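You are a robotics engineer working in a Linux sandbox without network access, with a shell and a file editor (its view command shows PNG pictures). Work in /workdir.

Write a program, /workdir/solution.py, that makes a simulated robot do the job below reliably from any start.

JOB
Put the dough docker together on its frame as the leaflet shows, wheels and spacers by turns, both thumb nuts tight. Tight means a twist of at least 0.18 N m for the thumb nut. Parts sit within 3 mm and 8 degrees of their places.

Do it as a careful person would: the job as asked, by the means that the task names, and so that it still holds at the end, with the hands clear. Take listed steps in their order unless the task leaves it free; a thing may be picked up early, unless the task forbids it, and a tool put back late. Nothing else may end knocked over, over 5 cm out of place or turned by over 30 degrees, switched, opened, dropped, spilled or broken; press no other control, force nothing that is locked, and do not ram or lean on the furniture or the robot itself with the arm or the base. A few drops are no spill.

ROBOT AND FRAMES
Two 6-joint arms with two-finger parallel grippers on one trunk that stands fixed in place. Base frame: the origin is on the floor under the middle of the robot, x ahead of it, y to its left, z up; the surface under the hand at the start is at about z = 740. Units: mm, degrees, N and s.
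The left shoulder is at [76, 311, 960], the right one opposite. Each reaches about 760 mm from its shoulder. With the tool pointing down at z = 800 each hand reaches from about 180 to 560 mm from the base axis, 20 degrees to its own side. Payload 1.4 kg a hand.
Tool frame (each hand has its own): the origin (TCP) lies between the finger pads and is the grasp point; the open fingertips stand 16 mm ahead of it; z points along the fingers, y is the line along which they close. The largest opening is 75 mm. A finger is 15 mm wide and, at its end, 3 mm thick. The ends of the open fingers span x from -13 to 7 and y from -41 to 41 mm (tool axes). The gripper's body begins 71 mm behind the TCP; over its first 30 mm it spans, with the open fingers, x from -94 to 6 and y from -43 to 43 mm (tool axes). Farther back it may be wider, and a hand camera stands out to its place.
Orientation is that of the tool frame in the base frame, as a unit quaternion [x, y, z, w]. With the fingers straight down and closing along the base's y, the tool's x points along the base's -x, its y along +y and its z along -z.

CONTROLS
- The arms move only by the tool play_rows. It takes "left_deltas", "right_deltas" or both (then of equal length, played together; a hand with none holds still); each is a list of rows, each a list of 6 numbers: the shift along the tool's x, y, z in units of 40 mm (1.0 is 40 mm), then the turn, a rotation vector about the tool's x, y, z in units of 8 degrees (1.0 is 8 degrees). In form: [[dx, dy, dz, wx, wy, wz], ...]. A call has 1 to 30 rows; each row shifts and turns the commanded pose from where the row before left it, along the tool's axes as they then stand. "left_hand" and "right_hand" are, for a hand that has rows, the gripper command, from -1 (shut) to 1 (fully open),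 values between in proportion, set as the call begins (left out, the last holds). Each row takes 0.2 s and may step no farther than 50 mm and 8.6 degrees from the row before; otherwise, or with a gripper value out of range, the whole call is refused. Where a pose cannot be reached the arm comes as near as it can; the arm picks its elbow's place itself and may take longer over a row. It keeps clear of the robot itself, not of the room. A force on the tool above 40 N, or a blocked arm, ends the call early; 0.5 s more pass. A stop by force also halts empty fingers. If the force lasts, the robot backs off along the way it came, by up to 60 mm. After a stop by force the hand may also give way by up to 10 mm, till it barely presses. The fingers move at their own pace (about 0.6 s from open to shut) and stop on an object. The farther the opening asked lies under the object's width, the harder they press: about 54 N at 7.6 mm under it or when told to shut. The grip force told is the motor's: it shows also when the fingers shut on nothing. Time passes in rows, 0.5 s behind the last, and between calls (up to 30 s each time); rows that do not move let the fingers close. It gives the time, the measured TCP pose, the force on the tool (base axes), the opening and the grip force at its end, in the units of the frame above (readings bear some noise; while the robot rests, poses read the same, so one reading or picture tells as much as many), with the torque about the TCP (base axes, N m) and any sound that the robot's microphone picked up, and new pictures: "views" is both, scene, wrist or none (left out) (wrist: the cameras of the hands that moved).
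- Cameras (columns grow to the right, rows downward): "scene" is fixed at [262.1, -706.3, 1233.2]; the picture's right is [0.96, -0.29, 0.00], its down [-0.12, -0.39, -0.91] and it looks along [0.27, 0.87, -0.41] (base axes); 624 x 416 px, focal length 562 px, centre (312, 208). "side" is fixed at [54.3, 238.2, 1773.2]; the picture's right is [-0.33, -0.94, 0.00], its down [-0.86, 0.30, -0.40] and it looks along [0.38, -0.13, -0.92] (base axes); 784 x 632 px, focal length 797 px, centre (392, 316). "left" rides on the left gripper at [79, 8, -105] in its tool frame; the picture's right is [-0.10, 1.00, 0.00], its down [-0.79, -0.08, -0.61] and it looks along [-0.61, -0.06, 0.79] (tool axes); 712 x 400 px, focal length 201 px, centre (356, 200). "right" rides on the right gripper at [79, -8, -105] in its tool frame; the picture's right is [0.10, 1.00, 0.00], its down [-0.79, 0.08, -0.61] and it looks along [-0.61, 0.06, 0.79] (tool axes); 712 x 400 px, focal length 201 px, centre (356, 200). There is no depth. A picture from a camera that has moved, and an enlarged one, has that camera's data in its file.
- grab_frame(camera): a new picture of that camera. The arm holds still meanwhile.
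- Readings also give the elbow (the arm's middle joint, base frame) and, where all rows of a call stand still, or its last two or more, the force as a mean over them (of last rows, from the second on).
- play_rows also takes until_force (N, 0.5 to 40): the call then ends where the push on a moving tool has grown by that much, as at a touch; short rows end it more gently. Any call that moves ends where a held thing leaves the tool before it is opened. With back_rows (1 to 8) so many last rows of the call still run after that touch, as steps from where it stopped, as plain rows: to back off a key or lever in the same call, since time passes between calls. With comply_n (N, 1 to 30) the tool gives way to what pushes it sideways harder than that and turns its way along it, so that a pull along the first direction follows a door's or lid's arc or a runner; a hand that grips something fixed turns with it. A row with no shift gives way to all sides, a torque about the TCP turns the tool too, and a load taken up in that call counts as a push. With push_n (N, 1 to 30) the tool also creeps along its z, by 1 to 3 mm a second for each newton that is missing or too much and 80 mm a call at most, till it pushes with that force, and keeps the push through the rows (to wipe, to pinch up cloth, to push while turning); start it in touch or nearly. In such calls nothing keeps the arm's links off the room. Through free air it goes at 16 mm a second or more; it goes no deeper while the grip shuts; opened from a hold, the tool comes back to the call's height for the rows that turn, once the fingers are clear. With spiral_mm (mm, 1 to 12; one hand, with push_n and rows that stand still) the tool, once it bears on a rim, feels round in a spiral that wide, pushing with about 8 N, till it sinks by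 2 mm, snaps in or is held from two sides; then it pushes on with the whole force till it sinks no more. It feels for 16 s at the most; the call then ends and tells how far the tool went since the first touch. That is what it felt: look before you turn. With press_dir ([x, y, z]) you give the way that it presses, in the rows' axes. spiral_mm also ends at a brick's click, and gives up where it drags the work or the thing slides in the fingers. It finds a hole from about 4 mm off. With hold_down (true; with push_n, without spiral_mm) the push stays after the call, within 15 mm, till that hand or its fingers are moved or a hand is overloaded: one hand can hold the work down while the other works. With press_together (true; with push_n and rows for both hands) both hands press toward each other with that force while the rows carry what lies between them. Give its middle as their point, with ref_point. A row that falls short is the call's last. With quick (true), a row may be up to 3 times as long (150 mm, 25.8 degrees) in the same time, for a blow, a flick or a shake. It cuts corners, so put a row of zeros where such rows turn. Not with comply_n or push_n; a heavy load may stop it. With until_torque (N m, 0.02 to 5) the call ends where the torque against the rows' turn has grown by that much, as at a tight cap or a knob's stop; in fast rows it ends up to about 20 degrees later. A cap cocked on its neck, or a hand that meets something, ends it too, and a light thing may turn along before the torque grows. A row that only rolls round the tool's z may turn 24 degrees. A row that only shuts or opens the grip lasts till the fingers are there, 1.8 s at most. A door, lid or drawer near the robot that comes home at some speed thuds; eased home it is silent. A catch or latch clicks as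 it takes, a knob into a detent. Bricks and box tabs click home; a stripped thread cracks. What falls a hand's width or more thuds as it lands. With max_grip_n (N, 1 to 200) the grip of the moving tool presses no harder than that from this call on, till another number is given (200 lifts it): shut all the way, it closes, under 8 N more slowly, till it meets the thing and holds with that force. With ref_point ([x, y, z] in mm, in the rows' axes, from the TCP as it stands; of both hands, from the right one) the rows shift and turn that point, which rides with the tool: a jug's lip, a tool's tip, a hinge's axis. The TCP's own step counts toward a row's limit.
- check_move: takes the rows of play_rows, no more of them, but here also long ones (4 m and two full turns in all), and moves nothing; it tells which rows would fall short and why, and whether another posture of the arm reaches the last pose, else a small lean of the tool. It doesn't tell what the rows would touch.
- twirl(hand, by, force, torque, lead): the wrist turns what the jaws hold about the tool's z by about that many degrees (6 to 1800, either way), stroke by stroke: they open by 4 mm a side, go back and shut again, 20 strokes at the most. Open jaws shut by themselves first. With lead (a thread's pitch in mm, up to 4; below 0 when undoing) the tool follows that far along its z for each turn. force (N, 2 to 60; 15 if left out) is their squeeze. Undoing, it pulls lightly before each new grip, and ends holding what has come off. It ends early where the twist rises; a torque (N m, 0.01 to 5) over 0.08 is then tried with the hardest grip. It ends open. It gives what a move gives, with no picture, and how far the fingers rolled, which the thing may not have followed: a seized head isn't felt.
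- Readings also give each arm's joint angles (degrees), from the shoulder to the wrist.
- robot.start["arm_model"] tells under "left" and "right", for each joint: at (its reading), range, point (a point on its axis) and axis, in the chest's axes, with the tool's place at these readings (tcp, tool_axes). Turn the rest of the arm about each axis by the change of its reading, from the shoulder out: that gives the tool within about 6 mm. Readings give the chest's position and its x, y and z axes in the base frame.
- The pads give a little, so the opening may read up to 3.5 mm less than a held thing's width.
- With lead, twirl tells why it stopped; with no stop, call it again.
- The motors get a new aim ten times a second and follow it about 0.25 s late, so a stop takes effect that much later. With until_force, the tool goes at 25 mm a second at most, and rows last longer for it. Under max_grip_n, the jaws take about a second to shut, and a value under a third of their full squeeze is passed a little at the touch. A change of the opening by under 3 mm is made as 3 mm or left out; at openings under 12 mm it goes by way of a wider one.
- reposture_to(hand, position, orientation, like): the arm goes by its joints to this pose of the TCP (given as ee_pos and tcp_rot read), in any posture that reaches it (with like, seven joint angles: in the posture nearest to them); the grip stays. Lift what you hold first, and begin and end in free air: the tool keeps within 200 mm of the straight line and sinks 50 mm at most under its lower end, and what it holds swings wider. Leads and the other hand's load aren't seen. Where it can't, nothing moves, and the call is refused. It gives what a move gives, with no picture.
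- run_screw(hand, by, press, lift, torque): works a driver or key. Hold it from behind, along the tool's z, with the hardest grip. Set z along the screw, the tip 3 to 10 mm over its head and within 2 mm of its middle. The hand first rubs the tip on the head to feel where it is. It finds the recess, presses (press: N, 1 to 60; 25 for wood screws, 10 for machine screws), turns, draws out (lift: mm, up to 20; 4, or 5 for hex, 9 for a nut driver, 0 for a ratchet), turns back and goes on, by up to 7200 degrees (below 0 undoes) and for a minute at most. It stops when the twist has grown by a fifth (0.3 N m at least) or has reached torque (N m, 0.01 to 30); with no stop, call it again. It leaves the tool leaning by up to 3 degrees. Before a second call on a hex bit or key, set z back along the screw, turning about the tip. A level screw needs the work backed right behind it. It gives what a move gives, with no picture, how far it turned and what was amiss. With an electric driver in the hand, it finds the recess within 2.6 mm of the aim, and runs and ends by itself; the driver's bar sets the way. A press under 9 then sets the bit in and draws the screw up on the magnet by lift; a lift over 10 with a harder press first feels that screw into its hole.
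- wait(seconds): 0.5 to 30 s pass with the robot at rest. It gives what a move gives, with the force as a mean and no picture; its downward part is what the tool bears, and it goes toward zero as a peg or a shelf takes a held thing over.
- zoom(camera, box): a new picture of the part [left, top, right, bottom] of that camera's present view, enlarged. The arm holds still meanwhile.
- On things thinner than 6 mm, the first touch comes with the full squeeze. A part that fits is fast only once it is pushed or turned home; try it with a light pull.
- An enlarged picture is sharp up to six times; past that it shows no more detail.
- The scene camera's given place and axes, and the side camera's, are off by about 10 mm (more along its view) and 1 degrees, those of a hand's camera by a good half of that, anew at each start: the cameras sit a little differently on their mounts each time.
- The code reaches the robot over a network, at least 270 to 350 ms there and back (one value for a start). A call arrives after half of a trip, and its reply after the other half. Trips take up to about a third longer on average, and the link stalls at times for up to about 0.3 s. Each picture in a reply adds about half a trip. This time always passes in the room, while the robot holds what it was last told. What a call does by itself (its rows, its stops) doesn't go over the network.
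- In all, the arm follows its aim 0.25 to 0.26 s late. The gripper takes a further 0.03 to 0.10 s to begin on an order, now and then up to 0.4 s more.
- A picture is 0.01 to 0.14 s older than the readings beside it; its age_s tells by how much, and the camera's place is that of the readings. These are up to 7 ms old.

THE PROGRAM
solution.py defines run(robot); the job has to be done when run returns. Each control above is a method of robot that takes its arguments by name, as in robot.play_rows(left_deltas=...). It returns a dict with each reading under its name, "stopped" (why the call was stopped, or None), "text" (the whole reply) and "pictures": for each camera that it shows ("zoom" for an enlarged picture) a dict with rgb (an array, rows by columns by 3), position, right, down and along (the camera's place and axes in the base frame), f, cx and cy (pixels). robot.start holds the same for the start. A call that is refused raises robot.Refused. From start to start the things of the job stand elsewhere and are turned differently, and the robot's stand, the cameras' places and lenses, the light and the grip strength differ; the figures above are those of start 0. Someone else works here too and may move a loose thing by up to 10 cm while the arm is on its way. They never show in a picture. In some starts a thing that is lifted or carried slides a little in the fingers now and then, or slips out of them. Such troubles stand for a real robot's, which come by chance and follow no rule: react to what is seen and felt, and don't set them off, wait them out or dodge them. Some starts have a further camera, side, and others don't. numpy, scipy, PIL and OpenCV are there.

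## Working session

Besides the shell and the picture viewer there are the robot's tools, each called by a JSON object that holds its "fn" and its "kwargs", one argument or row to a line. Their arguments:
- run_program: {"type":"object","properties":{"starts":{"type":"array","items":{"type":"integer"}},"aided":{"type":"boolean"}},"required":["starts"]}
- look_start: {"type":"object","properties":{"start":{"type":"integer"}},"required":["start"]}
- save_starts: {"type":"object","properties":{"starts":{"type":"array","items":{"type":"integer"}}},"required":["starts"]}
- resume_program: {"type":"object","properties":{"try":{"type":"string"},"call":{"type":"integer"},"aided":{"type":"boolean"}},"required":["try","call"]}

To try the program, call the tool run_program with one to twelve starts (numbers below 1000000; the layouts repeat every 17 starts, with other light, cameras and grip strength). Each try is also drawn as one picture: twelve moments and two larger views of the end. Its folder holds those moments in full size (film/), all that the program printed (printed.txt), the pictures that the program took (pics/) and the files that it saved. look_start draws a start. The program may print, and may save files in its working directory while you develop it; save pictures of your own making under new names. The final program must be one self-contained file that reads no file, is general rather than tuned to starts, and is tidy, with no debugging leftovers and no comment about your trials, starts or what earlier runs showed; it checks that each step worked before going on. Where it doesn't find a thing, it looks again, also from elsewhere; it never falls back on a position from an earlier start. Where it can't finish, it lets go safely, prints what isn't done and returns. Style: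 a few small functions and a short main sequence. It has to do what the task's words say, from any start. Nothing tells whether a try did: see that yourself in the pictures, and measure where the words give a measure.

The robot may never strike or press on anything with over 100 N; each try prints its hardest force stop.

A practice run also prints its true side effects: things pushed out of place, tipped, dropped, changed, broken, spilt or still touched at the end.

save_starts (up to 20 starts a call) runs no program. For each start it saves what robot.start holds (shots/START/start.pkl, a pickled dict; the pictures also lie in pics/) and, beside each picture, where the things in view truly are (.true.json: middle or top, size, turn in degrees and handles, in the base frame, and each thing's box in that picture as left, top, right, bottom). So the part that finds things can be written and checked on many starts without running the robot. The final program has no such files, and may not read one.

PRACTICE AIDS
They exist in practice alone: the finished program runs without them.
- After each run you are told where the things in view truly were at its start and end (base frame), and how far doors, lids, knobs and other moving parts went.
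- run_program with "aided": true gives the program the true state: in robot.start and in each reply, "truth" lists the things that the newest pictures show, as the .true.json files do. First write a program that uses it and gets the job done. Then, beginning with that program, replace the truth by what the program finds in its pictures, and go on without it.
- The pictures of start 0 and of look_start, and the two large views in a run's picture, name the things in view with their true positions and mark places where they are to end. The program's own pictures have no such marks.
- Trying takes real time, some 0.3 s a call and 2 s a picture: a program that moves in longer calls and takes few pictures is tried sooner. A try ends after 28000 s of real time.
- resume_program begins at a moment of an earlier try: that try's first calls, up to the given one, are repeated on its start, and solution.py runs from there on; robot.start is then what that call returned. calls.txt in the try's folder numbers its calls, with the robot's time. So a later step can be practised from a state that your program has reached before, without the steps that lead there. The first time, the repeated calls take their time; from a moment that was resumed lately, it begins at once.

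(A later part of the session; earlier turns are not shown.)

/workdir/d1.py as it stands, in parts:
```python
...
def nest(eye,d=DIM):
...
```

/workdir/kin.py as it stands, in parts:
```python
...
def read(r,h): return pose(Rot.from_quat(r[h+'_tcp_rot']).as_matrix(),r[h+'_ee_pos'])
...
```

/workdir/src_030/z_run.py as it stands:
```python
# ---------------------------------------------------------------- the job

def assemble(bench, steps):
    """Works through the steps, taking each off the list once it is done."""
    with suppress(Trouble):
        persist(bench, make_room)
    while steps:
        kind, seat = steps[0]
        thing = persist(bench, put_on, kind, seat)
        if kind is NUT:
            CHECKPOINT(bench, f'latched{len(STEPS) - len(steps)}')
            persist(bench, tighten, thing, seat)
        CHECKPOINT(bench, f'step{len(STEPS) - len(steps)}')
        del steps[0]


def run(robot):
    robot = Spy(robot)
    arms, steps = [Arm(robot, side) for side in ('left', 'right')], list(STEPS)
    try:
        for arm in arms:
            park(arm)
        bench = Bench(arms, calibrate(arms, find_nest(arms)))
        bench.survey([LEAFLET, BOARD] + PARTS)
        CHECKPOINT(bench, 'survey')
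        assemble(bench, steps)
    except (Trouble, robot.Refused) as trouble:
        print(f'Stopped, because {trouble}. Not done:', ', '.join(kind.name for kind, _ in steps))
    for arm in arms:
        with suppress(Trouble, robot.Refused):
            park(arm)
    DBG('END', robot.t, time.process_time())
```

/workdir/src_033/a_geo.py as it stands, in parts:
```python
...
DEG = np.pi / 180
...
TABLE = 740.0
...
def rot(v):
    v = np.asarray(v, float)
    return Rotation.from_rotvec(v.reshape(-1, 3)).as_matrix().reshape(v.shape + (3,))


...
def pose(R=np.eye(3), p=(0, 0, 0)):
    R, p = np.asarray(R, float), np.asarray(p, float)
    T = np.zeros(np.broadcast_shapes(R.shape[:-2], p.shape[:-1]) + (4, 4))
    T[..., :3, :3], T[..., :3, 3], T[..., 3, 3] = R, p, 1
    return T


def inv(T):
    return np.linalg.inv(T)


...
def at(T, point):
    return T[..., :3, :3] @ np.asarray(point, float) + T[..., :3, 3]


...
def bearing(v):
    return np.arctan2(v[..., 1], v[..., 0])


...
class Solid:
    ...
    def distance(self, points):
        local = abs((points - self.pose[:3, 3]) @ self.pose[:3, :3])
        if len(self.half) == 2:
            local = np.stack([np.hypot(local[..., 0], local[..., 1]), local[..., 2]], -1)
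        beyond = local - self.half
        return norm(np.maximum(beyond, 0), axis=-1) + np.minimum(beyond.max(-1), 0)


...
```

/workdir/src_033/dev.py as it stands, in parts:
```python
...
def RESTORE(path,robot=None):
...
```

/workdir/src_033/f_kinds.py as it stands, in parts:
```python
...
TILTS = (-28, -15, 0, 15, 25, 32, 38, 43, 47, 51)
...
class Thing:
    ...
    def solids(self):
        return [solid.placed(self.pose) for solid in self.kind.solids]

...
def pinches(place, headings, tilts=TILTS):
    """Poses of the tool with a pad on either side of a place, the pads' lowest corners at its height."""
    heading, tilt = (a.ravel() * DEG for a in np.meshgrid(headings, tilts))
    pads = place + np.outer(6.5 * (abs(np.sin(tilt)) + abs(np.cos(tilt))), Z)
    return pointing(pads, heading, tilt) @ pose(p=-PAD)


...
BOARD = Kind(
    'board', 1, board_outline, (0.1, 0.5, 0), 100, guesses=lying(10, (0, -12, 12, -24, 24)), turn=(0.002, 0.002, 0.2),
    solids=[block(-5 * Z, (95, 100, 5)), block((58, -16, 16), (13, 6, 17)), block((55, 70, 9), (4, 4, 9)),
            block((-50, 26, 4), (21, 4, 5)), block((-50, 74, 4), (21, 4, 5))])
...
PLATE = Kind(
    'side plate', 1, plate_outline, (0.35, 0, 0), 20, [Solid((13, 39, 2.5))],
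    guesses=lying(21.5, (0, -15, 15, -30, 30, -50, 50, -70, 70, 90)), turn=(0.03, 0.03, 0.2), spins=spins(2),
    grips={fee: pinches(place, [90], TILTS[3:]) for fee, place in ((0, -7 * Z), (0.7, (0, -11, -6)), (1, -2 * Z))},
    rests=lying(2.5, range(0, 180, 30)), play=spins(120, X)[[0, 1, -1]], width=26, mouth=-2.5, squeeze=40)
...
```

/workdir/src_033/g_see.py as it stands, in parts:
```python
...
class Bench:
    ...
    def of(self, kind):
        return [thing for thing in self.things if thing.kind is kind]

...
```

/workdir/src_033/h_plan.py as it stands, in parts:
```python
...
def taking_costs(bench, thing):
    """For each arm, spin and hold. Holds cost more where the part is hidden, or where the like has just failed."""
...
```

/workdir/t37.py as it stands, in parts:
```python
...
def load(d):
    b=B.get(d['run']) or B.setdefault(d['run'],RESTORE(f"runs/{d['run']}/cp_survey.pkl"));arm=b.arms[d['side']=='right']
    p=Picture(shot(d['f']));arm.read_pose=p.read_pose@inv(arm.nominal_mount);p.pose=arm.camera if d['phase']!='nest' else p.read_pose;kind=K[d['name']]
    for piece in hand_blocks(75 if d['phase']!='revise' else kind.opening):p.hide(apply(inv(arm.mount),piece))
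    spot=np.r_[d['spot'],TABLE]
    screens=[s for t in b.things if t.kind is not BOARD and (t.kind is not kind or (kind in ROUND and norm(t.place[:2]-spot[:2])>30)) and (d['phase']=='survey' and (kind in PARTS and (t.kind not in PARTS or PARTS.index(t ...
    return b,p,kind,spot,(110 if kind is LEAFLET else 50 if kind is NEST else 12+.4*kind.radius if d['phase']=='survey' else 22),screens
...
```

```bash
cd /workdir && cat src/[a-c]_*.py src/dev.py src/[d-y]_*.py src/z_run.py > dev_sol.py && grep -n "class Solid" -A40 src/*.py | cut -d- -f3- | cut -c1-150 | head -70
cat > t60.py <<'E'
# plate dropped near its rack or on the way to the frame, settled on a height field: is there a hold?
import sys,glob
exec(open(sys.argv[1]).read())
def DBG(*a):pass
rng=np.random.default_rng(int(sys.argv[2]));N=int(sys.argv[3])
F=sorted(glob.glob('runs/03[01]_*/cp_step8.pkl'))
U=np.array([(x,y,-2.5) for x in np.linspace(-13,13,14) for y in np.linspace(-39,39,40)])
def field(b,t,c):
    g=np.stack(np.meshgrid(np.arange(-50,50.),np.arange(-50,50.),indexing='ij'),-1)+c[:2];H=np.full(g.shape[:2],float(TABLE))
    S=[s for s in b.solids(t) if s.distance(np.r_[c[:2],TABLE+10])<75]
    for z in np.arange(TABLE+0.5,TABLE+45,1.):
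        P=np.concatenate([g,np.full(g.shape[:2]+(1,),z)],-1)
        for s in S:H[s.distance(P)<=0]=z+0.5
    return H
def sample():
  while True:
    f=F[rng.integers(len(F))];b=RESTORE(f);t=b.of(PLATE)[0]
    s=rng.uniform()**2;c=t.place*(1-s)+b.nest[:3,3]*s+rng.normal(0,22,3);H=field(b,t,c)
    R0=rot(rng.uniform(0,6.283)*Z);best=(1e9,)
    def height(a):
        R=R0@rot(np.r_[a,0]*DEG);p=U@R.T;i=np.round(p[:,:2]+50).astype(int);return (H[i[:,0],i[:,1]]-p[:,2]).max(),R
    a=np.zeros(2)
    for step in (4,2,1,.5):
        while True:
            o=[a+step*np.array(d) for d in [(0,0),(1,0),(-1,0),(0,1),(0,-1),(1,1),(1,-1),(-1,1),(-1,-1),(3,1),(3,-1),(-3,1),(-3,-1)]];k=np.argmin([height(x)[0]+1e-4*norm(x) for x in o])
            if k==0 or abs(a).max()>45:break
            a=o[k]
    z,R=height(a)
    if abs(a).max()>35 or z>TABLE+30:continue
    t.pose=pose(R,[*c[:2],z]);return f,b,t,a
res=[]
for n in range(N):
    f,b,t,a=sample();c=taking_costs(b,t).min();res.append((f,t.pose,c))
    if c>12:print(f[5:16],'in board',at(inv(b.of(BOARD)[0].pose),t.place).round(),'in nest',at(inv(b.nest),t.place).round(),'yaw %d'%np.degrees(bearing(t.pose[:3,0])),'lean',a,'cost %.1f'%c,flush=True)
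pickle.dump(res,open(f'/tmp/mcp_{sys.argv[2]}.pkl','wb'));print('inf',sum(r[2]==np.inf for r in res),'of',N)
E
(time python3 t60.py dev_sol.py 1 100 > /tmp/o1.txt) 2>&1 | grep real & python3 t60.py dev_sol.py 2 100 > /tmp/o2.txt; wait; cat /tmp/o1.txt /tmp/o2.txt
```

```text
src/a_geo.py:134:class Solid:
    """A box, or an upright cylinder if only its radius and half height are given."""

    def __init__(self, half, T=np.eye(4)):
        self.half, self.pose = np.array(half, float), T

    def placed(self, T):
        return Solid(self.half, T @ self.pose)

    def points(self):
        """Points on its surface."""
        if len(self.half) == 3:
            return skin(corners(self.pose, self.half), max(6, self.half.max() / 6))
        radius, half = self.half
        upright = np.outer(np.linspace(-half, half, int(3 + half / 5)), Z) + radius * X
        return apply(self.pose @ spins(12), upright).reshape(-1, 3)

    def distance(self, points):
        local = abs((points - self.pose[:3, 3]) @ self.pose[:3, :3])
        if len(self.half) == 2:
            local = np.stack([np.hypot(local[..., 0], local[..., 1]), local[..., 2]], -1)
        beyond = local - self.half
        return norm(np.maximum(beyond, 0), axis=-1) + np.minimum(beyond.max(-1), 0)


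def block(middle, half):
    return Solid(half, pose(p=middle))


def clearance(solids, clouds, margins=0):
    """For each cloud of points, how far it stays from the solids, less its points' margins."""
    least = np.full(clouds.shape[:-2], np.inf)
    for solid in solids:
        least = np.minimum(least, (solid.distance(clouds) - margins).min(-1))
    return least


real	5m15.960s
031_start71 in board [ -25. -292.   15.] in nest [-36.   6.   7.] yaw -46 lean [ 26.  -32.5] cost inf
031_start69 in board [ 172. -351.   12.] in nest [ 21. -60.   2.] yaw 80 lean [0. 0.] cost inf
031_start72 in board [  10. -304.   16.] in nest [-37.   6.   7.] yaw -102 lean [33.5  4.5] cost inf
030_start61 in board [ -45. -292.   19.] in nest [-31. -11.  10.] yaw 126 lean [-21.5  -0.5] cost inf
031_start69 in board [ 136. -240.   20.] in nest [ 9. 56. 11.] yaw 74 lean [ 0.  29.5] cost inf
031_start69 in board [ 179. -294.   11.] in nest [41. -5.  2.] yaw 0 lean [ 0.  24.5] cost inf
031_start69 in board [ 110. -314.   18.] in nest [-32. -10.   8.] yaw 128 lean [-19.5   9. ] cost inf
030_start57 in board [  26. -303.   10.] in nest [ 29. -29.   2.] yaw -14 lean [0. 0.] cost inf
030_start63 in board [  22. -271.   14.] in nest [40. -3.  5.] yaw -121 lean [-29.   -9.5] cost inf
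030_start65 in board [ -27. -309.   20.] in nest [21. -6. 11.] yaw -104 lean [-13.5  13.5] cost inf
031_start75 in board [  -6. -382.   12.] in nest [-32. -42.   2.] yaw -12 lean [0. 0.] cost inf
031_start71 in board [ -25. -303.   14.] in nest [-38.  -5.   5.] yaw 117 lean [-29.  13.] cost inf
030_start56 in board [  52. -298.   12.] in nest [45. 20.  2.] yaw 167 lean [0. 0.] cost inf
031_start68 in board [   4. -299.   12.] in nest [ 39. -15.   3.] yaw -38 lean [-12.  16.] cost inf
030_start51 in board [ -58. -238.   19.] in nest [-35.  48.  10.] yaw -110 lean [ 29.  -10.5] cost inf
031_start71 in board [ -29. -318.   11.] in nest [-44. -19.   2.] yaw -152 lean [0. 0.] cost inf
031_start68 in board [  10. -280.   12.] in nest [44.  3.  3.] yaw -79 lean [-25.5  15. ] cost inf
031_start78 in board [ -46. -304.   17.] in nest [-32. -24.   8.] yaw 7 lean [ 8.  -2.5] cost inf
031_start75 in board [  63. -366.   12.] in nest [ 37. -26.   2.] yaw 169 lean [0. 0.] cost inf
030_start55 in board [  82. -272.   14.] in nest [42. 32.  4.] yaw -47 lean [-24.  24.] cost inf
030_start62 in board [  54. -301.    4.] in nest [ 54. -36.  -5.] yaw 157 lean [  9. -30.] cost inf
030_start55 in board [  85. -329.   15.] in nest [ 37. -25.   5.] yaw 28 lean [12. 29.] cost inf
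030_start64 in board [ -37. -343.   11.] in nest [-10. -56.   2.] yaw -122 lean [0. 0.] cost inf
030_start63 in board [ -43. -299.   17.] in nest [-28. -20.   8.] yaw 22 lean [ -8. -20.] cost inf
030_start63 in board [  -1. -220.   20.] in nest [25. 51. 11.] yaw -162 lean [  6. -33.] cost inf
031_start69 in board [ 118. -302.   20.] in nest [-21.  -0.  11.] yaw 91 lean [-13.5 -18.5] cost inf
031_start68 in board [ -11. -312.   19.] in nest [ 24. -28.  10.] yaw -175 lean [ -8. -10.] cost inf
030_start62 in board [  14. -324.   11.] in nest [ 14. -60.   2.] yaw -91 lean [0. 0.] cost inf
030_start61 in board [  16. -290.   17.] in nest [ 30. -19.   8.] yaw -29 lean [-13.   24.5] cost inf
031_start74 in board [  31. -290.   18.] in nest [ 28. -12.  10.] yaw -8 lean [ 7. 12.] cost inf
030_start64 in board [ -57. -289.   18.] in nest [-31.  -3.   9.] yaw 94 lean [-26.5  -9.5] cost inf
030_start66 in board [ 151. -323.   16.] in nest [ 37. -11.   6.] yaw 127 lean [ 28. -28.] cost inf
031_start73 in board [  54. -332.   16.] in nest [ 44. -14.   6.] yaw -69 lean [-34.    3.5] cost inf
031_start79 in board [  57. -269.    6.] in nest [57. -1. -3.] yaw 117 lean [17.  -9.5] cost inf
031_start71 in board [  44. -304.   18.] in nest [ 30. -17.   9.] yaw -115 lean [-22.  -20.5] cost inf
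030_start65 in board [ -83. -286.   18.] in nest [-34.  19.   9.] yaw 77 lean [-33.5 -20.5] cost inf
030_start63 in board [ -50. -283.   17.] in nest [-33.  -4.   8.] yaw -84 lean [33.  0.] cost inf
031_start69 in board [ 110. -305.   19.] in nest [-30.  -2.  10.] yaw -175 lean [-6.  15.5] cost inf
030_start64 in board [ -59. -288.   19.] in nest [-34.  -1.  10.] yaw -56 lean [29.  -0.5] cost inf
030_start63 in board [  11. -244.   19.] in nest [34. 26. 10.] yaw 50 lean [30.  34.5] cost inf
030_start56 in board [ -20. -348.   13.] in nest [-33. -19.   3.] yaw -149 lean [4. 7.] cost inf
031_start74 in board [  47. -260.   11.] in nest [45. 17.  2.] yaw 12 lean [0. 0.] cost inf
030_start53 in board [ -39. -334.   11.] in nest [-32. -29.   2.] yaw 42 lean [0. 0.] cost inf
030_start60 in board [ -67. -307.   10.] in nest [-40. -41.   2.] yaw -4 lean [0. 0.] cost inf
031_start68 in board [   1. -291.   16.] in nest [35. -8.  7.] yaw 66 lean [28.   7.5] cost inf
030_start61 in board [ -52. -281.   17.] in nest [-36.   0.   9.] yaw 111 lean [-28.   -9.5] cost inf
030_start51 in board [ -56. -313.   11.] in nest [-35. -27.   2.] yaw -136 lean [0. 0.] cost inf
031_start78 in board [ -46. -287.   18.] in nest [-29.  -7.   9.] yaw 10 lean [  5.5 -15. ] cost inf
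030_start57 in board [  49. -260.    6.] in nest [52. 14. -2.] yaw -50 lean [-17.  14.] cost inf
030_start62 in board [ -41. -261.   12.] in nest [-41.   1.   4.] yaw 128 lean [-26.   15.5] cost inf
031_start76 in board [  63. -268.   11.] in nest [-42.  27.   2.] yaw 179 lean [ 0. 12.] cost inf
030_start60 in board [  -0. -296.   18.] in nest [ 26. -27.  10.] yaw 148 lean [ 13.  -25.5] cost inf
030_start55 in board [  77. -322.   20.] in nest [ 31. -17.  10.] yaw 33 lean [12.  4.] cost inf
031_start79 in board [  35. -262.   17.] in nest [35.  5.  7.] yaw 130 lean [ 28. -28.] cost inf
030_start53 in board [  31. -301.   13.] in nest [42. -4.  4.] yaw -64 lean [-30.5   6.5] cost inf
030_start60 in board [   6. -272.   17.] in nest [31. -3.  9.] yaw -13 lean [ 0. 33.] cost inf
031_start71 in board [  60. -287.    8.] in nest [48. -2. -1.] yaw -60 lean [-20.  11.] cost inf
031_start75 in board [ -30. -302.    4.] in nest [-57.  37.  -5.] yaw -16 lean [15. -8.] cost inf
030_start51 in board [  23. -318.    9.] in nest [ 44. -33.   0.] yaw -40 lean [-18.  25.] cost inf
031_start74 in board [  33. -287.   18.] in nest [ 30. -10.  10.] yaw -13 lean [ 7.5 10. ] cost inf
030_start65 in board [  -2. -309.   18.] in nest [46. -7.  9.] yaw -67 lean [9.5 1. ] cost inf
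030_start56 in board [  53. -312.   10.] in nest [45.  6.  0.] yaw 4 lean [ 2.  28.5] cost inf
031_start68 in board [   6. -251.   11.] in nest [40. 32.  2.] yaw -170 lean [0. 0.] cost inf
030_start65 in board [ -82. -295.   18.] in nest [-34.  11.   9.] yaw -56 lean [ 32.  -19.5] cost inf
030_start53 in board [ -52. -308.   12.] in nest [-42.  -1.   4.] yaw -46 lean [ 25.5 -18.5] cost inf
031_start75 in board [  52. -361.   18.] in nest [ 26. -21.   8.] yaw 174 lean [-6. -8.] cost inf
030_start51 in board [   3. -350.   12.] in nest [ 24. -65.   2.] yaw 114 lean [0. 0.] cost inf
031_start75 in board [  63. -366.   16.] in nest [ 37. -26.   6.] yaw 28 lean [10.  8.] cost inf
031_start73 in board [  -9. -391.   19.] in nest [-27. -62.   9.] yaw -33 lean [28.5 20. ] cost inf
030_start60 in board [  29. -262.    4.] in nest [54.  8. -4.] yaw -23 lean [-10.  27.] cost inf
031_start79 in board [ -31. -254.   19.] in nest [-31.  11.  10.] yaw 76 lean [-23.  -22.5] cost inf
030_start65 in board [ -14. -342.   19.] in nest [ 32. -40.  10.] yaw 63 lean [33. 23.] cost inf
031_start73 in board [ -29. -338.   15.] in nest [-39.  -8.   5.] yaw -43 lean [ 24. -30.] cost inf
031_start78 in board [  -1. -203.   11.] in nest [27. 69.  2.] yaw 88 lean [0. 0.] cost inf
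030_start66 in board [ 150. -325.   17.] in nest [ 36. -13.   8.] yaw -159 lean [-13.  -26.5] cost inf
inf 75 of 100
031_start75 in board [  17. -394.   12.] in nest [ -9. -54.   2.] yaw -97 lean [0. 0.] cost inf
031_start76 in board [  71. -277.   19.] in nest [-33.  18.  10.] yaw -107 lean [29. 29.] cost inf
031_start71 in board [ -20. -293.   20.] in nest [-31.   4.  11.] yaw 130 lean [-27.5  31. ] cost inf
030_start61 in board [  10. -271.   20.] in nest [26.  1. 11.] yaw -92 lean [-18.5  18. ] cost inf
030_start65 in board [   6. -295.    5.] in nest [54.  5. -4.] yaw 25 lean [10. 26.] cost inf
030_start65 in board [ -23. -334.   18.] in nest [ 23. -31.   9.] yaw 169 lean [-8.  -4.5] cost inf
031_start68 in board [  13. -263.    8.] in nest [47. 20. -1.] yaw -28 lean [-14.  30.] cost inf
031_start73 in board [ -29. -328.   16.] in nest [-37.   3.   7.] yaw -59 lean [ 32. -15.] cost inf
030_start57 in board [ -35. -292.   17.] in nest [-31. -18.  10.] yaw -67 lean [ 34.5 -18.5] cost inf
030_start60 in board [  35. -279.    4.] in nest [60. -9. -4.] yaw -104 lean [-17.5  -4. ] cost inf
030_start55 in board [   8. -324.   12.] in nest [-38. -11.   2.] yaw -153 lean [0. 0.] cost inf
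031_start71 in board [  44. -298.   12.] in nest [ 31. -10.   3.] yaw 161 lean [0. 1.] cost inf
031_start74 in board [  35. -301.   17.] in nest [ 32. -24.   9.] yaw -137 lean [-10.5   8.5] cost inf
031_start75 in board [  67. -336.   12.] in nest [41.  4.  3.] yaw 126 lean [ 23. -19.] cost inf
031_start70 in board [  17. -265.   15.] in nest [41. 33.  6.] yaw -54 lean [-31.5  11. ] cost inf
030_start51 in board [ -37. -343.   11.] in nest [-16. -57.   2.] yaw 24 lean [0. 0.] cost inf
031_start76 in board [  74. -326.   12.] in nest [-31. -30.   2.] yaw 42 lean [0. 0.] cost inf
030_start61 in board [  16. -272.   19.] in nest [33. -1. 11.] yaw 29 lean [17. 30.] cost inf
031_start70 in board [   5. -342.   13.] in nest [ 23. -42.   4.] yaw -67 lean [ 0.  -4.5] cost inf
031_start78 in board [  48. -276.   -8.] in nest [ 66. -10. -16.] yaw 164 lean [0. 0.] cost inf
031_start70 in board [ -47. -333.   18.] in nest [-28. -29.   9.] yaw -16 lean [ 9.  -4.5] cost inf
031_start74 in board [ -41. -261.   14.] in nest [-43.  17.   6.] yaw 84 lean [-34.   -3.5] cost inf
030_start62 in board [  34. -273.   17.] in nest [34. -8.  8.] yaw -93 lean [-33. -12.] cost inf
030_start60 in board [  25. -269.    5.] in nest [50.  2. -3.] yaw -26 lean [-12.  29.] cost inf
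030_start64 in board [ -68. -280.   13.] in nest [-42.   6.   4.] yaw -98 lean [26. 18.] cost inf
030_start57 in board [  28. -291.   17.] in nest [ 31. -17.  10.] yaw 28 lean [13.   9.5] cost inf
031_start72 in board [  22. -332.   20.] in nest [-29. -23.  11.] yaw 43 lean [-18.  -31.5] cost inf
031_start79 in board [  51. -253.    7.] in nest [51. 15. -2.] yaw -40 lean [-15.5  19.5] cost inf
030_start65 in board [  -6. -272.   14.] in nest [43. 30.  5.] yaw -112 lean [-28.  -16.5] cost inf
031_start71 in board [  47. -285.   11.] in nest [36.  2.  2.] yaw 163 lean [0. 0.] cost inf
030_start65 in board [ -74. -321.   19.] in nest [-27. -15.  11.] yaw -176 lean [-12.   0.] cost inf
031_start76 in board [ 139. -292.   18.] in nest [34.  2.  9.] yaw -60 lean [-32.5  23.5] cost inf
030_start66 in board [ 157. -287.   14.] in nest [45. 24.  5.] yaw 62 lean [27.5 18. ] cost inf
030_start57 in board [  12. -325.   10.] in nest [ 15. -51.   2.] yaw -57 lean [0. 0.] cost inf
031_start76 in board [ 143. -317.   16.] in nest [ 37. -23.   7.] yaw -137 lean [-16.  -4.] cost inf
031_start71 in board [ -34. -265.   14.] in nest [-41.  34.   6.] yaw 81 lean [-35.   0.] cost inf
030_start53 in board [  30. -305.   12.] in nest [41. -8.  3.] yaw 142 lean [ 15.5 -22.5] cost inf
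031_start69 in board [ 171. -290.   18.] in nest [33.  0.  8.] yaw 96 lean [33.  -0.5] cost inf
030_start51 in board [ -62. -324.   11.] in nest [-40. -38.   2.] yaw -5 lean [0. 0.] cost inf
031_start71 in board [  13. -342.   11.] in nest [ -6. -49.   2.] yaw -99 lean [0. 0.] cost inf
031_start78 in board [ -67. -264.   11.] in nest [-47.  18.   3.] yaw -68 lean [28. -6.] cost inf
030_start62 in board [  20. -303.   17.] in nest [ 20. -39.   9.] yaw -19 lean [ 0.  29.5] cost inf
031_start74 in board [  11. -216.   17.] in nest [10. 61.  9.] yaw -61 lean [-12.  -29.5] cost inf
031_start73 in board [  80. -386.   -6.] in nest [ 62. -71. -16.] yaw 140 lean [0. 0.] cost inf
030_start55 in board [   4. -323.   13.] in nest [-42.  -9.   3.] yaw 125 lean [-26.   12.5] cost inf
030_start64 in board [  19. -278.   13.] in nest [44. 10.  4.] yaw -126 lean [-28. -14.] cost inf
030_start51 in board [ -56. -288.   17.] in nest [-34.  -2.   8.] yaw 134 lean [-24.5  31.5] cost inf
030_start51 in board [  11. -275.   17.] in nest [33. 10.  8.] yaw 98 lean [ 26. -13.] cost inf
031_start78 in board [  24. -252.   12.] in nest [45. 17.  3.] yaw 77 lean [30.  0.] cost inf
031_start71 in board [ -22. -237.   11.] in nest [-25.  60.   2.] yaw 122 lean [0. 0.] cost inf
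030_start57 in board [ -40. -281.   10.] in nest [-36.  -7.   2.] yaw -168 lean [0. 0.] cost inf
030_start53 in board [  24. -328.   11.] in nest [ 31. -30.   2.] yaw -11 lean [0. 0.] cost inf
031_start76 in board [  94. -355.   12.] in nest [-12. -59.   2.] yaw -91 lean [0. 0.] cost inf
030_start64 in board [ -62. -240.   14.] in nest [-38.  46.   6.] yaw -81 lean [ 30.5 -15. ] cost inf
031_start73 in board [  42. -297.   16.] in nest [38. 22.  6.] yaw -58 lean [-27.  28.] cost inf
031_start73 in board [  41. -359.   13.] in nest [ 27. -38.   2.] yaw 172 lean [0. 0.] cost inf
031_start72 in board [  89. -281.   14.] in nest [44. 19.  4.] yaw -71 lean [-26.   20.5] cost inf
031_start68 in board [  -2. -283.   18.] in nest [33. -0.  9.] yaw -55 lean [-29.  29.] cost inf
030_start62 in board [ -36. -256.   15.] in nest [-36.   6.   7.] yaw -39 lean [ 22.  -31.5] cost inf
030_start64 in board [  35. -343.   -7.] in nest [ 62. -54. -16.] yaw 171 lean [0. 0.] cost inf
031_start76 in board [  61. -284.   13.] in nest [-44.  11.   4.] yaw -46 lean [ 24. -26.] cost inf
031_start76 in board [ 143. -292.   16.] in nest [38.  3.  7.] yaw 45 lean [26.5 24. ] cost inf
030_start62 in board [ -34. -224.   15.] in nest [-36.  39.   7.] yaw 107 lean [-30.  18.] cost inf
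031_start76 in board [  66. -295.   12.] in nest [-39.   0.   2.] yaw -175 lean [0. 0.] cost inf
031_start74 in board [ -39. -278.   12.] in nest [-41.   1.   4.] yaw 122 lean [-28.   11.5] cost inf
030_start57 in board [  48. -246.   10.] in nest [52. 28.  2.] yaw 117 lean [ 25. -13.] cost inf
031_start74 in board [  54. -306.    6.] in nest [ 51. -29.  -2.] yaw 45 lean [16. 17.] cost inf
031_start76 in board [ 138. -285.   20.] in nest [33. 10. 11.] yaw -146 lean [-20. -29.] cost inf
030_start63 in board [  47. -306.   -7.] in nest [ 60. -41. -16.] yaw -172 lean [0. 0.] cost inf
030_start55 in board [  71. -260.   19.] in nest [32. 45.  9.] yaw -28 lean [-17.   31.5] cost inf
030_start66 in board [ 168. -290.   11.] in nest [56. 20.  1.] yaw -124 lean [-24.  -10.5] cost inf
030_start55 in board [  92. -302.   11.] in nest [48.  1.  1.] yaw -110 lean [-26.  -1.] cost inf
031_start73 in board [  42. -349.   19.] in nest [ 30. -29.   9.] yaw -174 lean [-8. -6.] cost inf
031_start79 in board [  47. -235.   11.] in nest [46. 33.  2.] yaw 52 lean [20. 26.] cost inf
031_start70 in board [ -49. -349.   19.] in nest [-31. -44.  10.] yaw 124 lean [-30.  30.] cost inf
030_start62 in board [  27. -281.   19.] in nest [ 27. -17.  11.] yaw 4 lean [12.  0.] cost inf
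030_start66 in board [ 138. -255.   12.] in nest [27. 56.  3.] yaw -137 lean [0. 3.] cost inf
030_start66 in board [  66. -302.   12.] in nest [-47.  14.   2.] yaw 166 lean [0. 0.] cost inf
031_start70 in board [  11. -324.   20.] in nest [ 30. -25.  11.] yaw 128 lean [ 28. -28.] cost inf
031_start70 in board [  11. -296.   17.] in nest [32.  3.  8.] yaw 88 lean [ 25. -11.] cost inf
031_start76 in board [ 140. -315.   12.] in nest [ 35. -21.   2.] yaw 160 lean [0. 0.] cost inf
inf 81 of 100
```

```bash
cd /workdir && sed -i 's/cp_step8/cp_step7/; /if c>12:print/d' t60.py && sed -i 's/s=rng.uniform()\*\*2;/s=rng.uniform()**2.5;/' t60.py && python3 t60.py dev_sol.py 1 90 > /tmp/o1.txt & cd /workdir; sleep 1; python3 t60.py dev_sol.py 2 90 > /tmp/o2.txt; wait; cat /tmp/o1.txt /tmp/o2.txt; grep -n "def pointing" -A12 src/*.py | cut -d- -f3-; grep -n "def hand_blocks" -A14 src/d_arm.py | cut -d- -f2-
```

```text
inf 12 of 90
inf 3 of 90
src/a_geo.py:120:def pointing(p, heading, tilt):
    """The tool at p, leaning from straight down towards the heading, its fingers closing level."""
    R = rot(np.multiply.outer(heading, Z)) @ rot(np.multiply.outer(tilt, -Y)) @ np.diag([-1.0, 1, -1])
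    return pose(R, p)


def between(A, B, mm, deg):
    """Poses on the straight way from A (left out) to B, in steps of at most that size."""
    v, d = rotvec(A[:3, :3].T @ B[:3, :3]), B[:3, 3] - A[:3, 3]
    n = int(max(1, np.ceil(norm(d) / mm), np.ceil(norm(v) / DEG / deg)))
    s = np.arange(1, n + 1)[:, None] / n
    return pose(A[:3, :3] @ rot(v * s), A[:3, 3] + d * s)

14:def hand_blocks(opening):
    """The fingers and the gripper's body in the tool's axes, as blocks of eight corners."""
    blocks = [corners(pose(p=[-44, 0, -86]), [50, 43, 17]), corners(pose(p=[-44, 0, -170]), [28, 28, 67])]
    for s in (-1, 1):
        cuts = [[(x, s * (opening / 2 + y), z) for x in (far, 5.3) for y in (0, thick)] for z, far, thick in FINGER]
        blocks += [a + b for a, b in zip(cuts, cuts[1:])]
    return np.array(blocks)


@cache
def hand_points(opening):
    """Points all over the hand and its camera, with the margin that each is to keep from things."""
    blocks = hand_blocks(opening)
    camera = [corners(pose(p=[79, 0, -105]), [13, 21, 13]), corners(pose(p=[25, 0, -112]), [40, 8, 6])]
    points = np.vstack([skin(blocks[0], 12), skin(blocks[1], 22)] + [skin(b, 9) for b in [*blocks[2:], *camera]])
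```

```bash
cd /workdir && cat > t61.py <<'E'
import sys,glob
exec(open('dev_sol.py').read())
def DBG(*a):pass
R=[r for g in sorted(glob.glob('/tmp/mcp_*.pkl')) for r in pickle.load(open(g,'rb')) if r[2]>12]
alts={'e24-2':pinches((0,-24,-2),[90],TILTS[3:]),'f24-2':pinches((0,24,-2),[90],TILTS[3:]),'e30-2':pinches((0,-30,-2),[90],TILTS[3:]),'f30-2':pinches((0,30,-2),[90],TILTS[3:]),
      'mid back':pinches((0,0,-2),[90],TILTS[:3]),'e28 back':pinches((0,-28,-2),[90],TILTS[:3]),'f28 back':pinches((0,28,-2),[90],TILTS[:3])}
print(list(alts))
for f,T,c in R:
    b=RESTORE(f);t=b.of(PLATE)[0];t.pose=T;o=[]
    for H in alts.values():
        PLATE.holds,PLATE.fees=H,np.zeros(len(H));o.append(taking_costs(b,t).min())
    print(f[5:16],'board',at(inv(b.of(BOARD)[0].pose),t.place).round(),'nest',at(inv(b.nest),t.place).round()[:2],'yaw %d'%np.degrees(bearing(T[:3,0])),'lean %d'%np.degrees(np.arccos(T[2,2])),'%.0f'%c,np.round(o,0))
E
python3 t61.py
```

```text
['e24-2', 'f24-2', 'e30-2', 'f30-2', 'mid back', 'e28 back', 'f28 back']
031_start69 board [-12. -24.   2.] nest [-91. 296.] yaw -114 lean 0 inf [ 1. inf  1.  3. inf  2. inf]
030_start60 board [ -38. -198.   13.] nest [-10.  72.] yaw 4 lean 30 inf [inf inf inf inf inf inf inf]
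031_start70 board [-27.  17.   8.] nest [ 23. 317.] yaw -29 lean 29 inf [inf inf inf inf inf inf inf]
030_start66 board [  83. -251.   12.] nest [-27.  61.] yaw -54 lean 0 inf [ 6. inf  1. inf inf inf  2.]
030_start66 board [-29.  38.   7.] nest [-122.  356.] yaw 62 lean 23 inf [inf inf inf  7. inf inf inf]
030_start65 board [-65.   3.   2.] nest [  0. 305.] yaw -116 lean 0 inf [ 2.  1.  1.  1. inf  2.  2.]
031_start72 board [   2. -264.   12.] nest [-43.  52.] yaw -103 lean 29 inf [inf inf inf inf inf inf inf]
030_start56 board [-28.  55.   2.] nest [ 21. 378.] yaw -87 lean 0 inf [inf  1. inf  1. inf inf inf]
031_start78 board [ -26. -210.   16.] nest [ 4. 64.] yaw -67 lean 30 inf [inf  1. inf  1. inf inf inf]
031_start69 board [-44.  89.   7.] nest [-98. 413.] yaw 74 lean 21 inf [inf inf inf inf  1.  3.  2.]
031_start72 board [-62.  53.   7.] nest [-64. 375.] yaw 63 lean 10 inf [ 2.  1.  2.  1. inf  2.  2.]
031_start71 board [-38.  34.   9.] nest [ -0. 327.] yaw 74 lean 31 inf [inf  8. inf  7. inf inf inf]
031_start76 board [-82.  68.   8.] nest [-175.  362.] yaw -113 lean 20 inf [inf  1. inf  1.  1.  1.  1.]
030_start62 board [   1. -201.   19.] nest [ 3. 61.] yaw 158 lean 34 inf [inf inf inf inf inf inf inf]
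030_start53 board [-27.  35.   8.] nest [ 23. 335.] yaw 52 lean 26 inf [inf inf inf inf inf inf inf]
```

```bash
cd /workdir && sed -n 38,260p src/d_arm.py; cat src/e_calib.py
```

```text
class Arm:
    """One arm with its camera. Poses are true ones: the readings corrected by the calibration."""

    def __init__(self, robot, side):
        self.robot, self.side = robot, side
        start, model = robot.start, robot.start['arm_model'][side]
        chest = pose(np.array(start['chest axes']).T, start['chest position'])
        self.zero = np.array(model['at'])[JOINTS] * DEG
        self.limits = np.array(model['range'])[JOINTS].T * DEG
        self.points = apply(chest, np.array(model['point'])[JOINTS])
        self.axes = unit(np.array(model['axis'])[JOINTS] @ chest[:3, :3].T)
        self.home = chest @ pose(Rotation.from_matrix(np.array(model['tool_axes']).T).as_matrix(), model['tcp'])
        self.base, self.out = self.points[0] * [1, 1, 0], np.cross(self.axes[1], Z)
        wrist = self.points[4] + (self.points[5] - self.points[4]) @ self.axes[4] * self.axes[4]
        bends = in_plane(np.vstack([self.points[1:4], wrist]) - self.base, self.out)
        self.wrist, self.shoulder, self.links = at(inv(self.home), wrist), bends[0], np.diff(bends)
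        self.offsets, self.lead, self.sag = np.zeros((3, 6))
        self.take(start)
        self.target, self.aim = self.angles(self.read_pose), self.read_pose
        self.lens = Picture(start['pictures'][side])
        self.mount = self.nominal_mount = inv(self.read_pose) @ self.lens.read_pose

    def take(self, reply):
        self.read_pose = pose(Rotation.from_quat(reply[self.side + '_tcp_rot']).as_matrix(),
                              reply[self.side + '_ee_pos'])
        self.opening, self.reply = reply[self.side + '_grip_width'], reply

    # kinematics

    def forward(self, q):
        """The tool's pose at these joint angles."""
        T, turns = np.eye(4), rot((q - self.zero)[..., None] * self.axes)
        for k, point in enumerate(self.points):
            T = T @ pose(turns[..., k, :, :], point - turns[..., k, :, :] @ point)
        return T @ self.home

    def stretch(self, goal):
        """For tool poses: the way outwards, the last link's direction, and the span of upper arm and forearm."""
        wrist = at(goal, self.wrist) - self.base
        out = unit(wrist * [1, 1, 0])
        way = np.exp(1j * np.angle(in_plane(goal[..., :3, 2], out)))
        return out, way, in_plane(wrist, out) - abs(self.links[2]) * way - self.shoulder

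    @property
    def longest(self):
        return abs(self.links[0] + self.links[1] * np.exp(1j * (ELBOW_LEAST + self.offsets[2] - self.zero[2])))

    def slack(self, goal):
        """How much farther than these true poses the arm could reach."""
        return self.longest - abs(self.stretch(goal)[2])

    def angles(self, goal, longest=np.inf):
        """The joint angles for tool poses, or for the nearest ones with a span no longer than this."""
        out, way, span = self.stretch(goal)
        upper, fore, _ = abs(self.links)
        span = span * np.minimum(1, longest / abs(span))
        cos = (upper ** 2 + abs(span) ** 2 - fore ** 2) / (2 * upper * abs(span))
        elbow = upper * span / abs(span) * np.exp(-1j * np.arccos(np.clip(cos, -1, 1)))
        pitches = np.angle(np.stack([elbow, span - elbow, way], -1) / self.links)
        swivel = (bearing(out) - bearing(self.out))[..., None] * self.axes[0, 2]
        arm = rot(swivel * self.axes[0]) @ rot(pitches[..., 2:] * self.axes[1])
        rest = np.swapaxes(arm, -1, -2) @ goal[..., :3, :3] @ self.home[:3, :3].T
        yaw = angle_about(self.axes[4], self.axes[5], rest @ self.axes[5])
        roll = angle_about(self.axes[5], self.axes[4] @ rest, self.axes[4])
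        turns = np.concatenate([swivel, np.diff(pitches, prepend=0), np.stack([yaw, roll], -1)], -1)
        middle = self.limits.mean(0)
        return middle + wrap(self.zero + turns - middle)

    def room(self, goal):
        """How far the joints stay from their limits, and the wrist from the table; below zero is out of reach."""
        q = self.angles(goal) - self.offsets
        joints = np.minimum(q - self.limits[0], self.limits[1] - q).min(-1)
        height = (self.shoulder + self.stretch(goal)[2]).real - TABLE - WRIST_RADIUS
        return np.minimum(joints, np.minimum(5 + self.slack(goal), height) / 2 * DEG)

    def azimuth(self, point):
        return bearing(point - self.base)

    @property
    def pose(self):
        return self.forward(self.angles(self.read_pose) + self.offsets)

    @property
    def goal(self):
        return self.forward(self.target + self.offsets)

    @property
    def miss(self):
        return (self.pose - self.goal)[:3, 3]

    # motion

    def command(self, rows, opening=None, **options):
        if opening is not None:
            options[self.side + '_hand'] = float(np.clip(opening / 37.5 - 1, -1, 1))
        try:
            self.take(self.robot.play_rows(**{self.side + '_deltas': np.round(rows, 6).tolist()}, **options))
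            stopped = self.reply['stopped'] or 'out of reach' in self.reply['text'] and 'out of reach'
        except self.robot.Refused as refusal:
            stopped = refusal
        if stopped:
            self.target, self.aim = self.angles(self.read_pose), self.read_pose
            if 'until_torque' not in options:
                raise Trouble(f'the {self.side} arm was stopped: {stopped}')
        return not stopped

    def play(self, path, free=True, **options):
        """Goes through these true poses, a row each, aiming off for friction and sag; tells whether all ran.

        After a free move, what it fell short by is taken into the sag.
        """
        aims, angles = [self.aim], self.angles(np.asarray(path), self.longest) - self.offsets
        for q in np.clip(angles, self.limits[0] + 2 * DEG, self.limits[1] - 2 * DEG):
            self.lead = np.clip(self.lead + 3 * (q - self.target), -FRICTION, FRICTION)
            self.target, T = q, self.forward(q + self.lead)
            aims += list(between(aims[-1], pose(rot(self.sag[3:]) @ T[:3, :3], T[:3, 3] + self.sag[:3]), 48, 8.4))
        aims, self.aim = np.array(aims), aims[-1]
        rows = twist(inv(aims[:-1]) @ aims[1:]) / np.repeat([40, 8 * DEG], 3)
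        JOINTLOG(self, self.angles(aims), free)
        if not all(self.command(rows[first:first + 30], **options) for first in range(0, len(rows), 30)):
            return False
        JOINTLOG(self)
        if free:
            short = np.r_[-self.miss, rotvec(self.goal[:3, :3] @ self.pose[:3, :3].T)]
            most = np.repeat([6, DEG], 3)
            self.sag += np.clip(0.2 * norm(self.miss), 0.3, 0.8) * np.clip(short, -most, most)
            self.sag = np.clip(self.sag, -2 * most, 2 * most)
        return True

    def move(self, *goals, mm=30, deg=6, **options):
        """Goes straight through the goals, in rows of about that size."""
        path = [self.goal]
        for goal in goals:
            path += list(between(path[-1], goal, mm, deg))
        return self.play(path[1:], **options)

    def settle(self, within=1.0, tries=4):
        """Makes up for what is left of the way."""
        for _ in range(tries):
            if norm(self.miss) > within:
                self.move(self.goal)

    def arc(self, start, goal):
        """Poses along the straight line of the joint angles."""
        a, b = self.angles(np.array([start, goal]), self.longest)
        return self.forward(np.linspace(a, b, int(2 + abs(b - a).max() / (15 * DEG))))

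    def swing(self, goal, **options):
        return self.move(*self.arc(self.goal, goal)[1:], mm=38, deg=7, **options)

    def raised(self, T, by):
        """This much higher, and as much nearer to the robot as the arm's reach demands."""
        T = shifted(T, max(by, 0) * Z)
        for _ in range(50):
            if self.slack(T) > 0:
                break
            T = shifted(T, 4 * unit((self.base - T[:3, 3]) * [1, 1, 0]))
        return T

    def travel(self, goal, load=np.zeros((1, 3)), opening=None):
        """Goes up, across above the frame's studs and down to the goal; load is points that ride along."""
        points = np.vstack([hand_points(75)[0], load])

        def clear(T):
            return self.raised(T, CROSSING - apply(T, points)[:, 2].min())

        start = self.goal
        if norm((goal - start)[:2, 3]) < 12 and norm(twist(inv(start) @ goal)[3:]) < 6 * DEG:
            marks = []
        else:
            marks = [self.raised(start, min(40, (clear(start) - start)[2, 3]))]
            marks += [clear(T) for T in self.arc(clear(start), clear(goal))]
        self.move(*marks, goal, mm=36, deg=7, opening=opening)

    def grip(self, opening, rows=3, **options):
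        self.command(np.zeros((rows, 6)), opening, **options)

    # seeing

    @property
    def camera(self):
        return self.pose @ self.mount

    def look(self, points=None, with_hand=False):
        """A picture, enlarged on these points, with the camera's true pose; it waits for the arm to rest."""
        box = np.r_[0, 0, self.lens.size]
        if points is not None:
            pixels = np.clip(self.lens.project(apply(inv(self.camera), points)), 0, self.lens.size)
            size = self.lens.size * np.clip((np.ptp(pixels, axis=0) / self.lens.size).max(), 1 / 6, 1)
            corner = np.clip((pixels.min(0) + pixels.max(0) - size) / 2, 0, self.lens.size - size)
            box = np.r_[corner, corner + size]
        for _ in range(4):
            picture = Picture(self.robot.zoom(camera=self.side, box=box.tolist())['pictures']['zoom'])
            before, self.read_pose = self.read_pose, picture.read_pose @ inv(self.nominal_mount)
            if norm(before[:3, 3] - self.read_pose[:3, 3]) < 1:
                break
        picture.joints, picture.pose = self.angles(self.read_pose), self.camera
        for piece in [] if with_hand else hand_blocks(self.opening):
            picture.hide(apply(inv(self.mount), piece))
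        return picture


# ---------------------------------------------------------------- calibration

# Views of the nest: towards it and sideways (mm), height above it, heading and tilt (degrees).
CALIBRATION_VIEWS = [(-130, 0, 200, 0, 20), (-140, 90, 150, -35, 22), (-150, 0, 80, 0, 18), (-190, 0, 130, 0, 42),
                     (-140, -90, 150, 35, 22), (-80, -40, 170, 0, 24), (-130, 40, 120, 10, 35)]
SIDE_VIEWS = [(-80, 50, 150, -25, 35), (-80, -50, 150, 25, 35)]


def facing(arm, nest, view):
    """The tool's pose for such a view."""
    *offset, heading, tilt = view
    azimuth = arm.azimuth(nest[:3, 3])
    return pointing(nest[:3, 3] + rot(azimuth * Z) @ offset, azimuth + heading * DEG, tilt * DEG)


def sight_nest(arm, nest, doubt):
    """A picture with the nest's pose in it, or None; doubt is how far off it may look (radians)."""
    picture = arm.look(corners(shifted(nest, 10 * Z), np.array([45, 75, 25]) + 150 * doubt))
    T = slide(nest_outline, picture, inv(picture.pose) @ nest, picture.f * doubt)
    for reaches in ((20, 14, 9, 5), (9, 5, 3, 3)):
        T, share, information = fit(nest_outline, picture, T, [30, 30, 30, 0.2, 0.2, 0.2], reaches)
    return (arm, picture, T, information) if share > 0.6 else None


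def sight_fingers(arm):
    """The tool's pose in the camera, from the outline of the open fingers; or None."""
    picture = arm.look(apply(arm.pose, [(x, y, z) for y in (-62, 62) for x, z in ((25, 20), (-25, -25))]), True)
    outline, nominal, fits = finger_outline(arm.opening), inv(arm.nominal_mount), []
    for depth in (0, -6, 6, -12, 12):
        T = shifted(nominal, depth * Z)
        T[:3, 3] = slide(lambda eye: outline, picture, T, 0.1 * picture.f)[:3, 3]
        fits.append(fit(lambda eye: outline, picture, T, np.repeat([8, 0.008], 3), (20, 14, 9, 5, 3, 3)))
    T, share, _ = max(fits, key=lambda result: result[1])
    DBG('fingers', [round(f[1], 2) for f in fits], twist(inv(arm.nominal_mount) @ inv(T))[:3])
    return T if share > 0.7 else None


def adjust(arms, nest, sightings, fingers):
    """Finds the joint offsets, the cameras' mounts and the nest's place that agree best with all views."""
    slack = np.diag(np.repeat([0.7, 0.15 * DEG], 3) ** 2)
    scales = [np.linalg.cholesky(inv(inv(information) + slack)).T for *_, information in sightings]

    def unpack(x):
        place = shifted(nest @ pose(rot(x[2] * Z)), [x[0], x[1], 0])
        return place, {arm: (part[:6], arm.nominal_mount @ untwist(part[6:]))
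                       for arm, part in zip(arms, x[3:].reshape(-1, 12))}

    def misfit(x):
        place, own = unpack(x)
        views = [scale @ twist(inv(arm.forward(picture.joints + own[arm][0]) @ own[arm][1] @ T) @ place)
                 for (arm, picture, T, _), scale in zip(sightings, scales)]
        tips = [twist(inv(T) @ inv(own[arm][1])) / np.repeat([0.15, 0.01], 3) for arm, T in fingers]
        return np.concatenate(views + tips + [x / spread])

    spread = np.r_[50, 50, 0.1, np.tile(np.repeat([0.02, 0.04, 5, 0.01], [1, 5, 3, 3]), len(arms))]
    result = least_squares(misfit, 0 * spread, x_scale=spread, loss='soft_l1', f_scale=2, max_nfev=15)
    place, own = unpack(result.x)
    for arm in arms:
        arm.offsets, arm.mount = own[arm]
    DBG('calib', result.x[:3], [np.degrees(a.offsets) for a in arms], 'rms', result.fun[:6 * len(sightings)].std())
    return place


def calibrate(arms, nest):
    """Looks at the nest from several sides with each arm; returns its exact place."""
    sightings, fingers = [], []
    for arm in arms:
        own = []
        for view in CALIBRATION_VIEWS:
            arm.swing(facing(arm, nest, view), opening=75)
            if arm not in dict(fingers) and (T := sight_fingers(arm)) is not None:
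                fingers.append((arm, T))
            if sighting := sight_nest(arm, nest, 0.05 if own else 0.17):
                own.append(sighting)
                if len(own) == 1:
                    nest = adjust(arms, nest, sightings + own, fingers)
        if len(own) < 4 or arm not in dict(fingers):
            raise Trouble(f'the {arm.side} arm could not be calibrated')
        sightings += own
        nest = adjust(arms, nest, sightings, fingers)
        park(arm)
    return nest


def park(arm):
    azimuth = np.sign(arm.base[1]) * 12 * DEG
    arm.travel(pointing(arm.base + rot(azimuth * Z) @ [230, 0, 990], azimuth, 10 * DEG))
```

{"fn": "save_starts", "kwargs": {
  "starts": [84]
}}

```text
shots/84: start.pkl, pics/000_scene.true.json, pics/000_right.true.json, pics/000_left.true.json, pics/000_side.true.json
```

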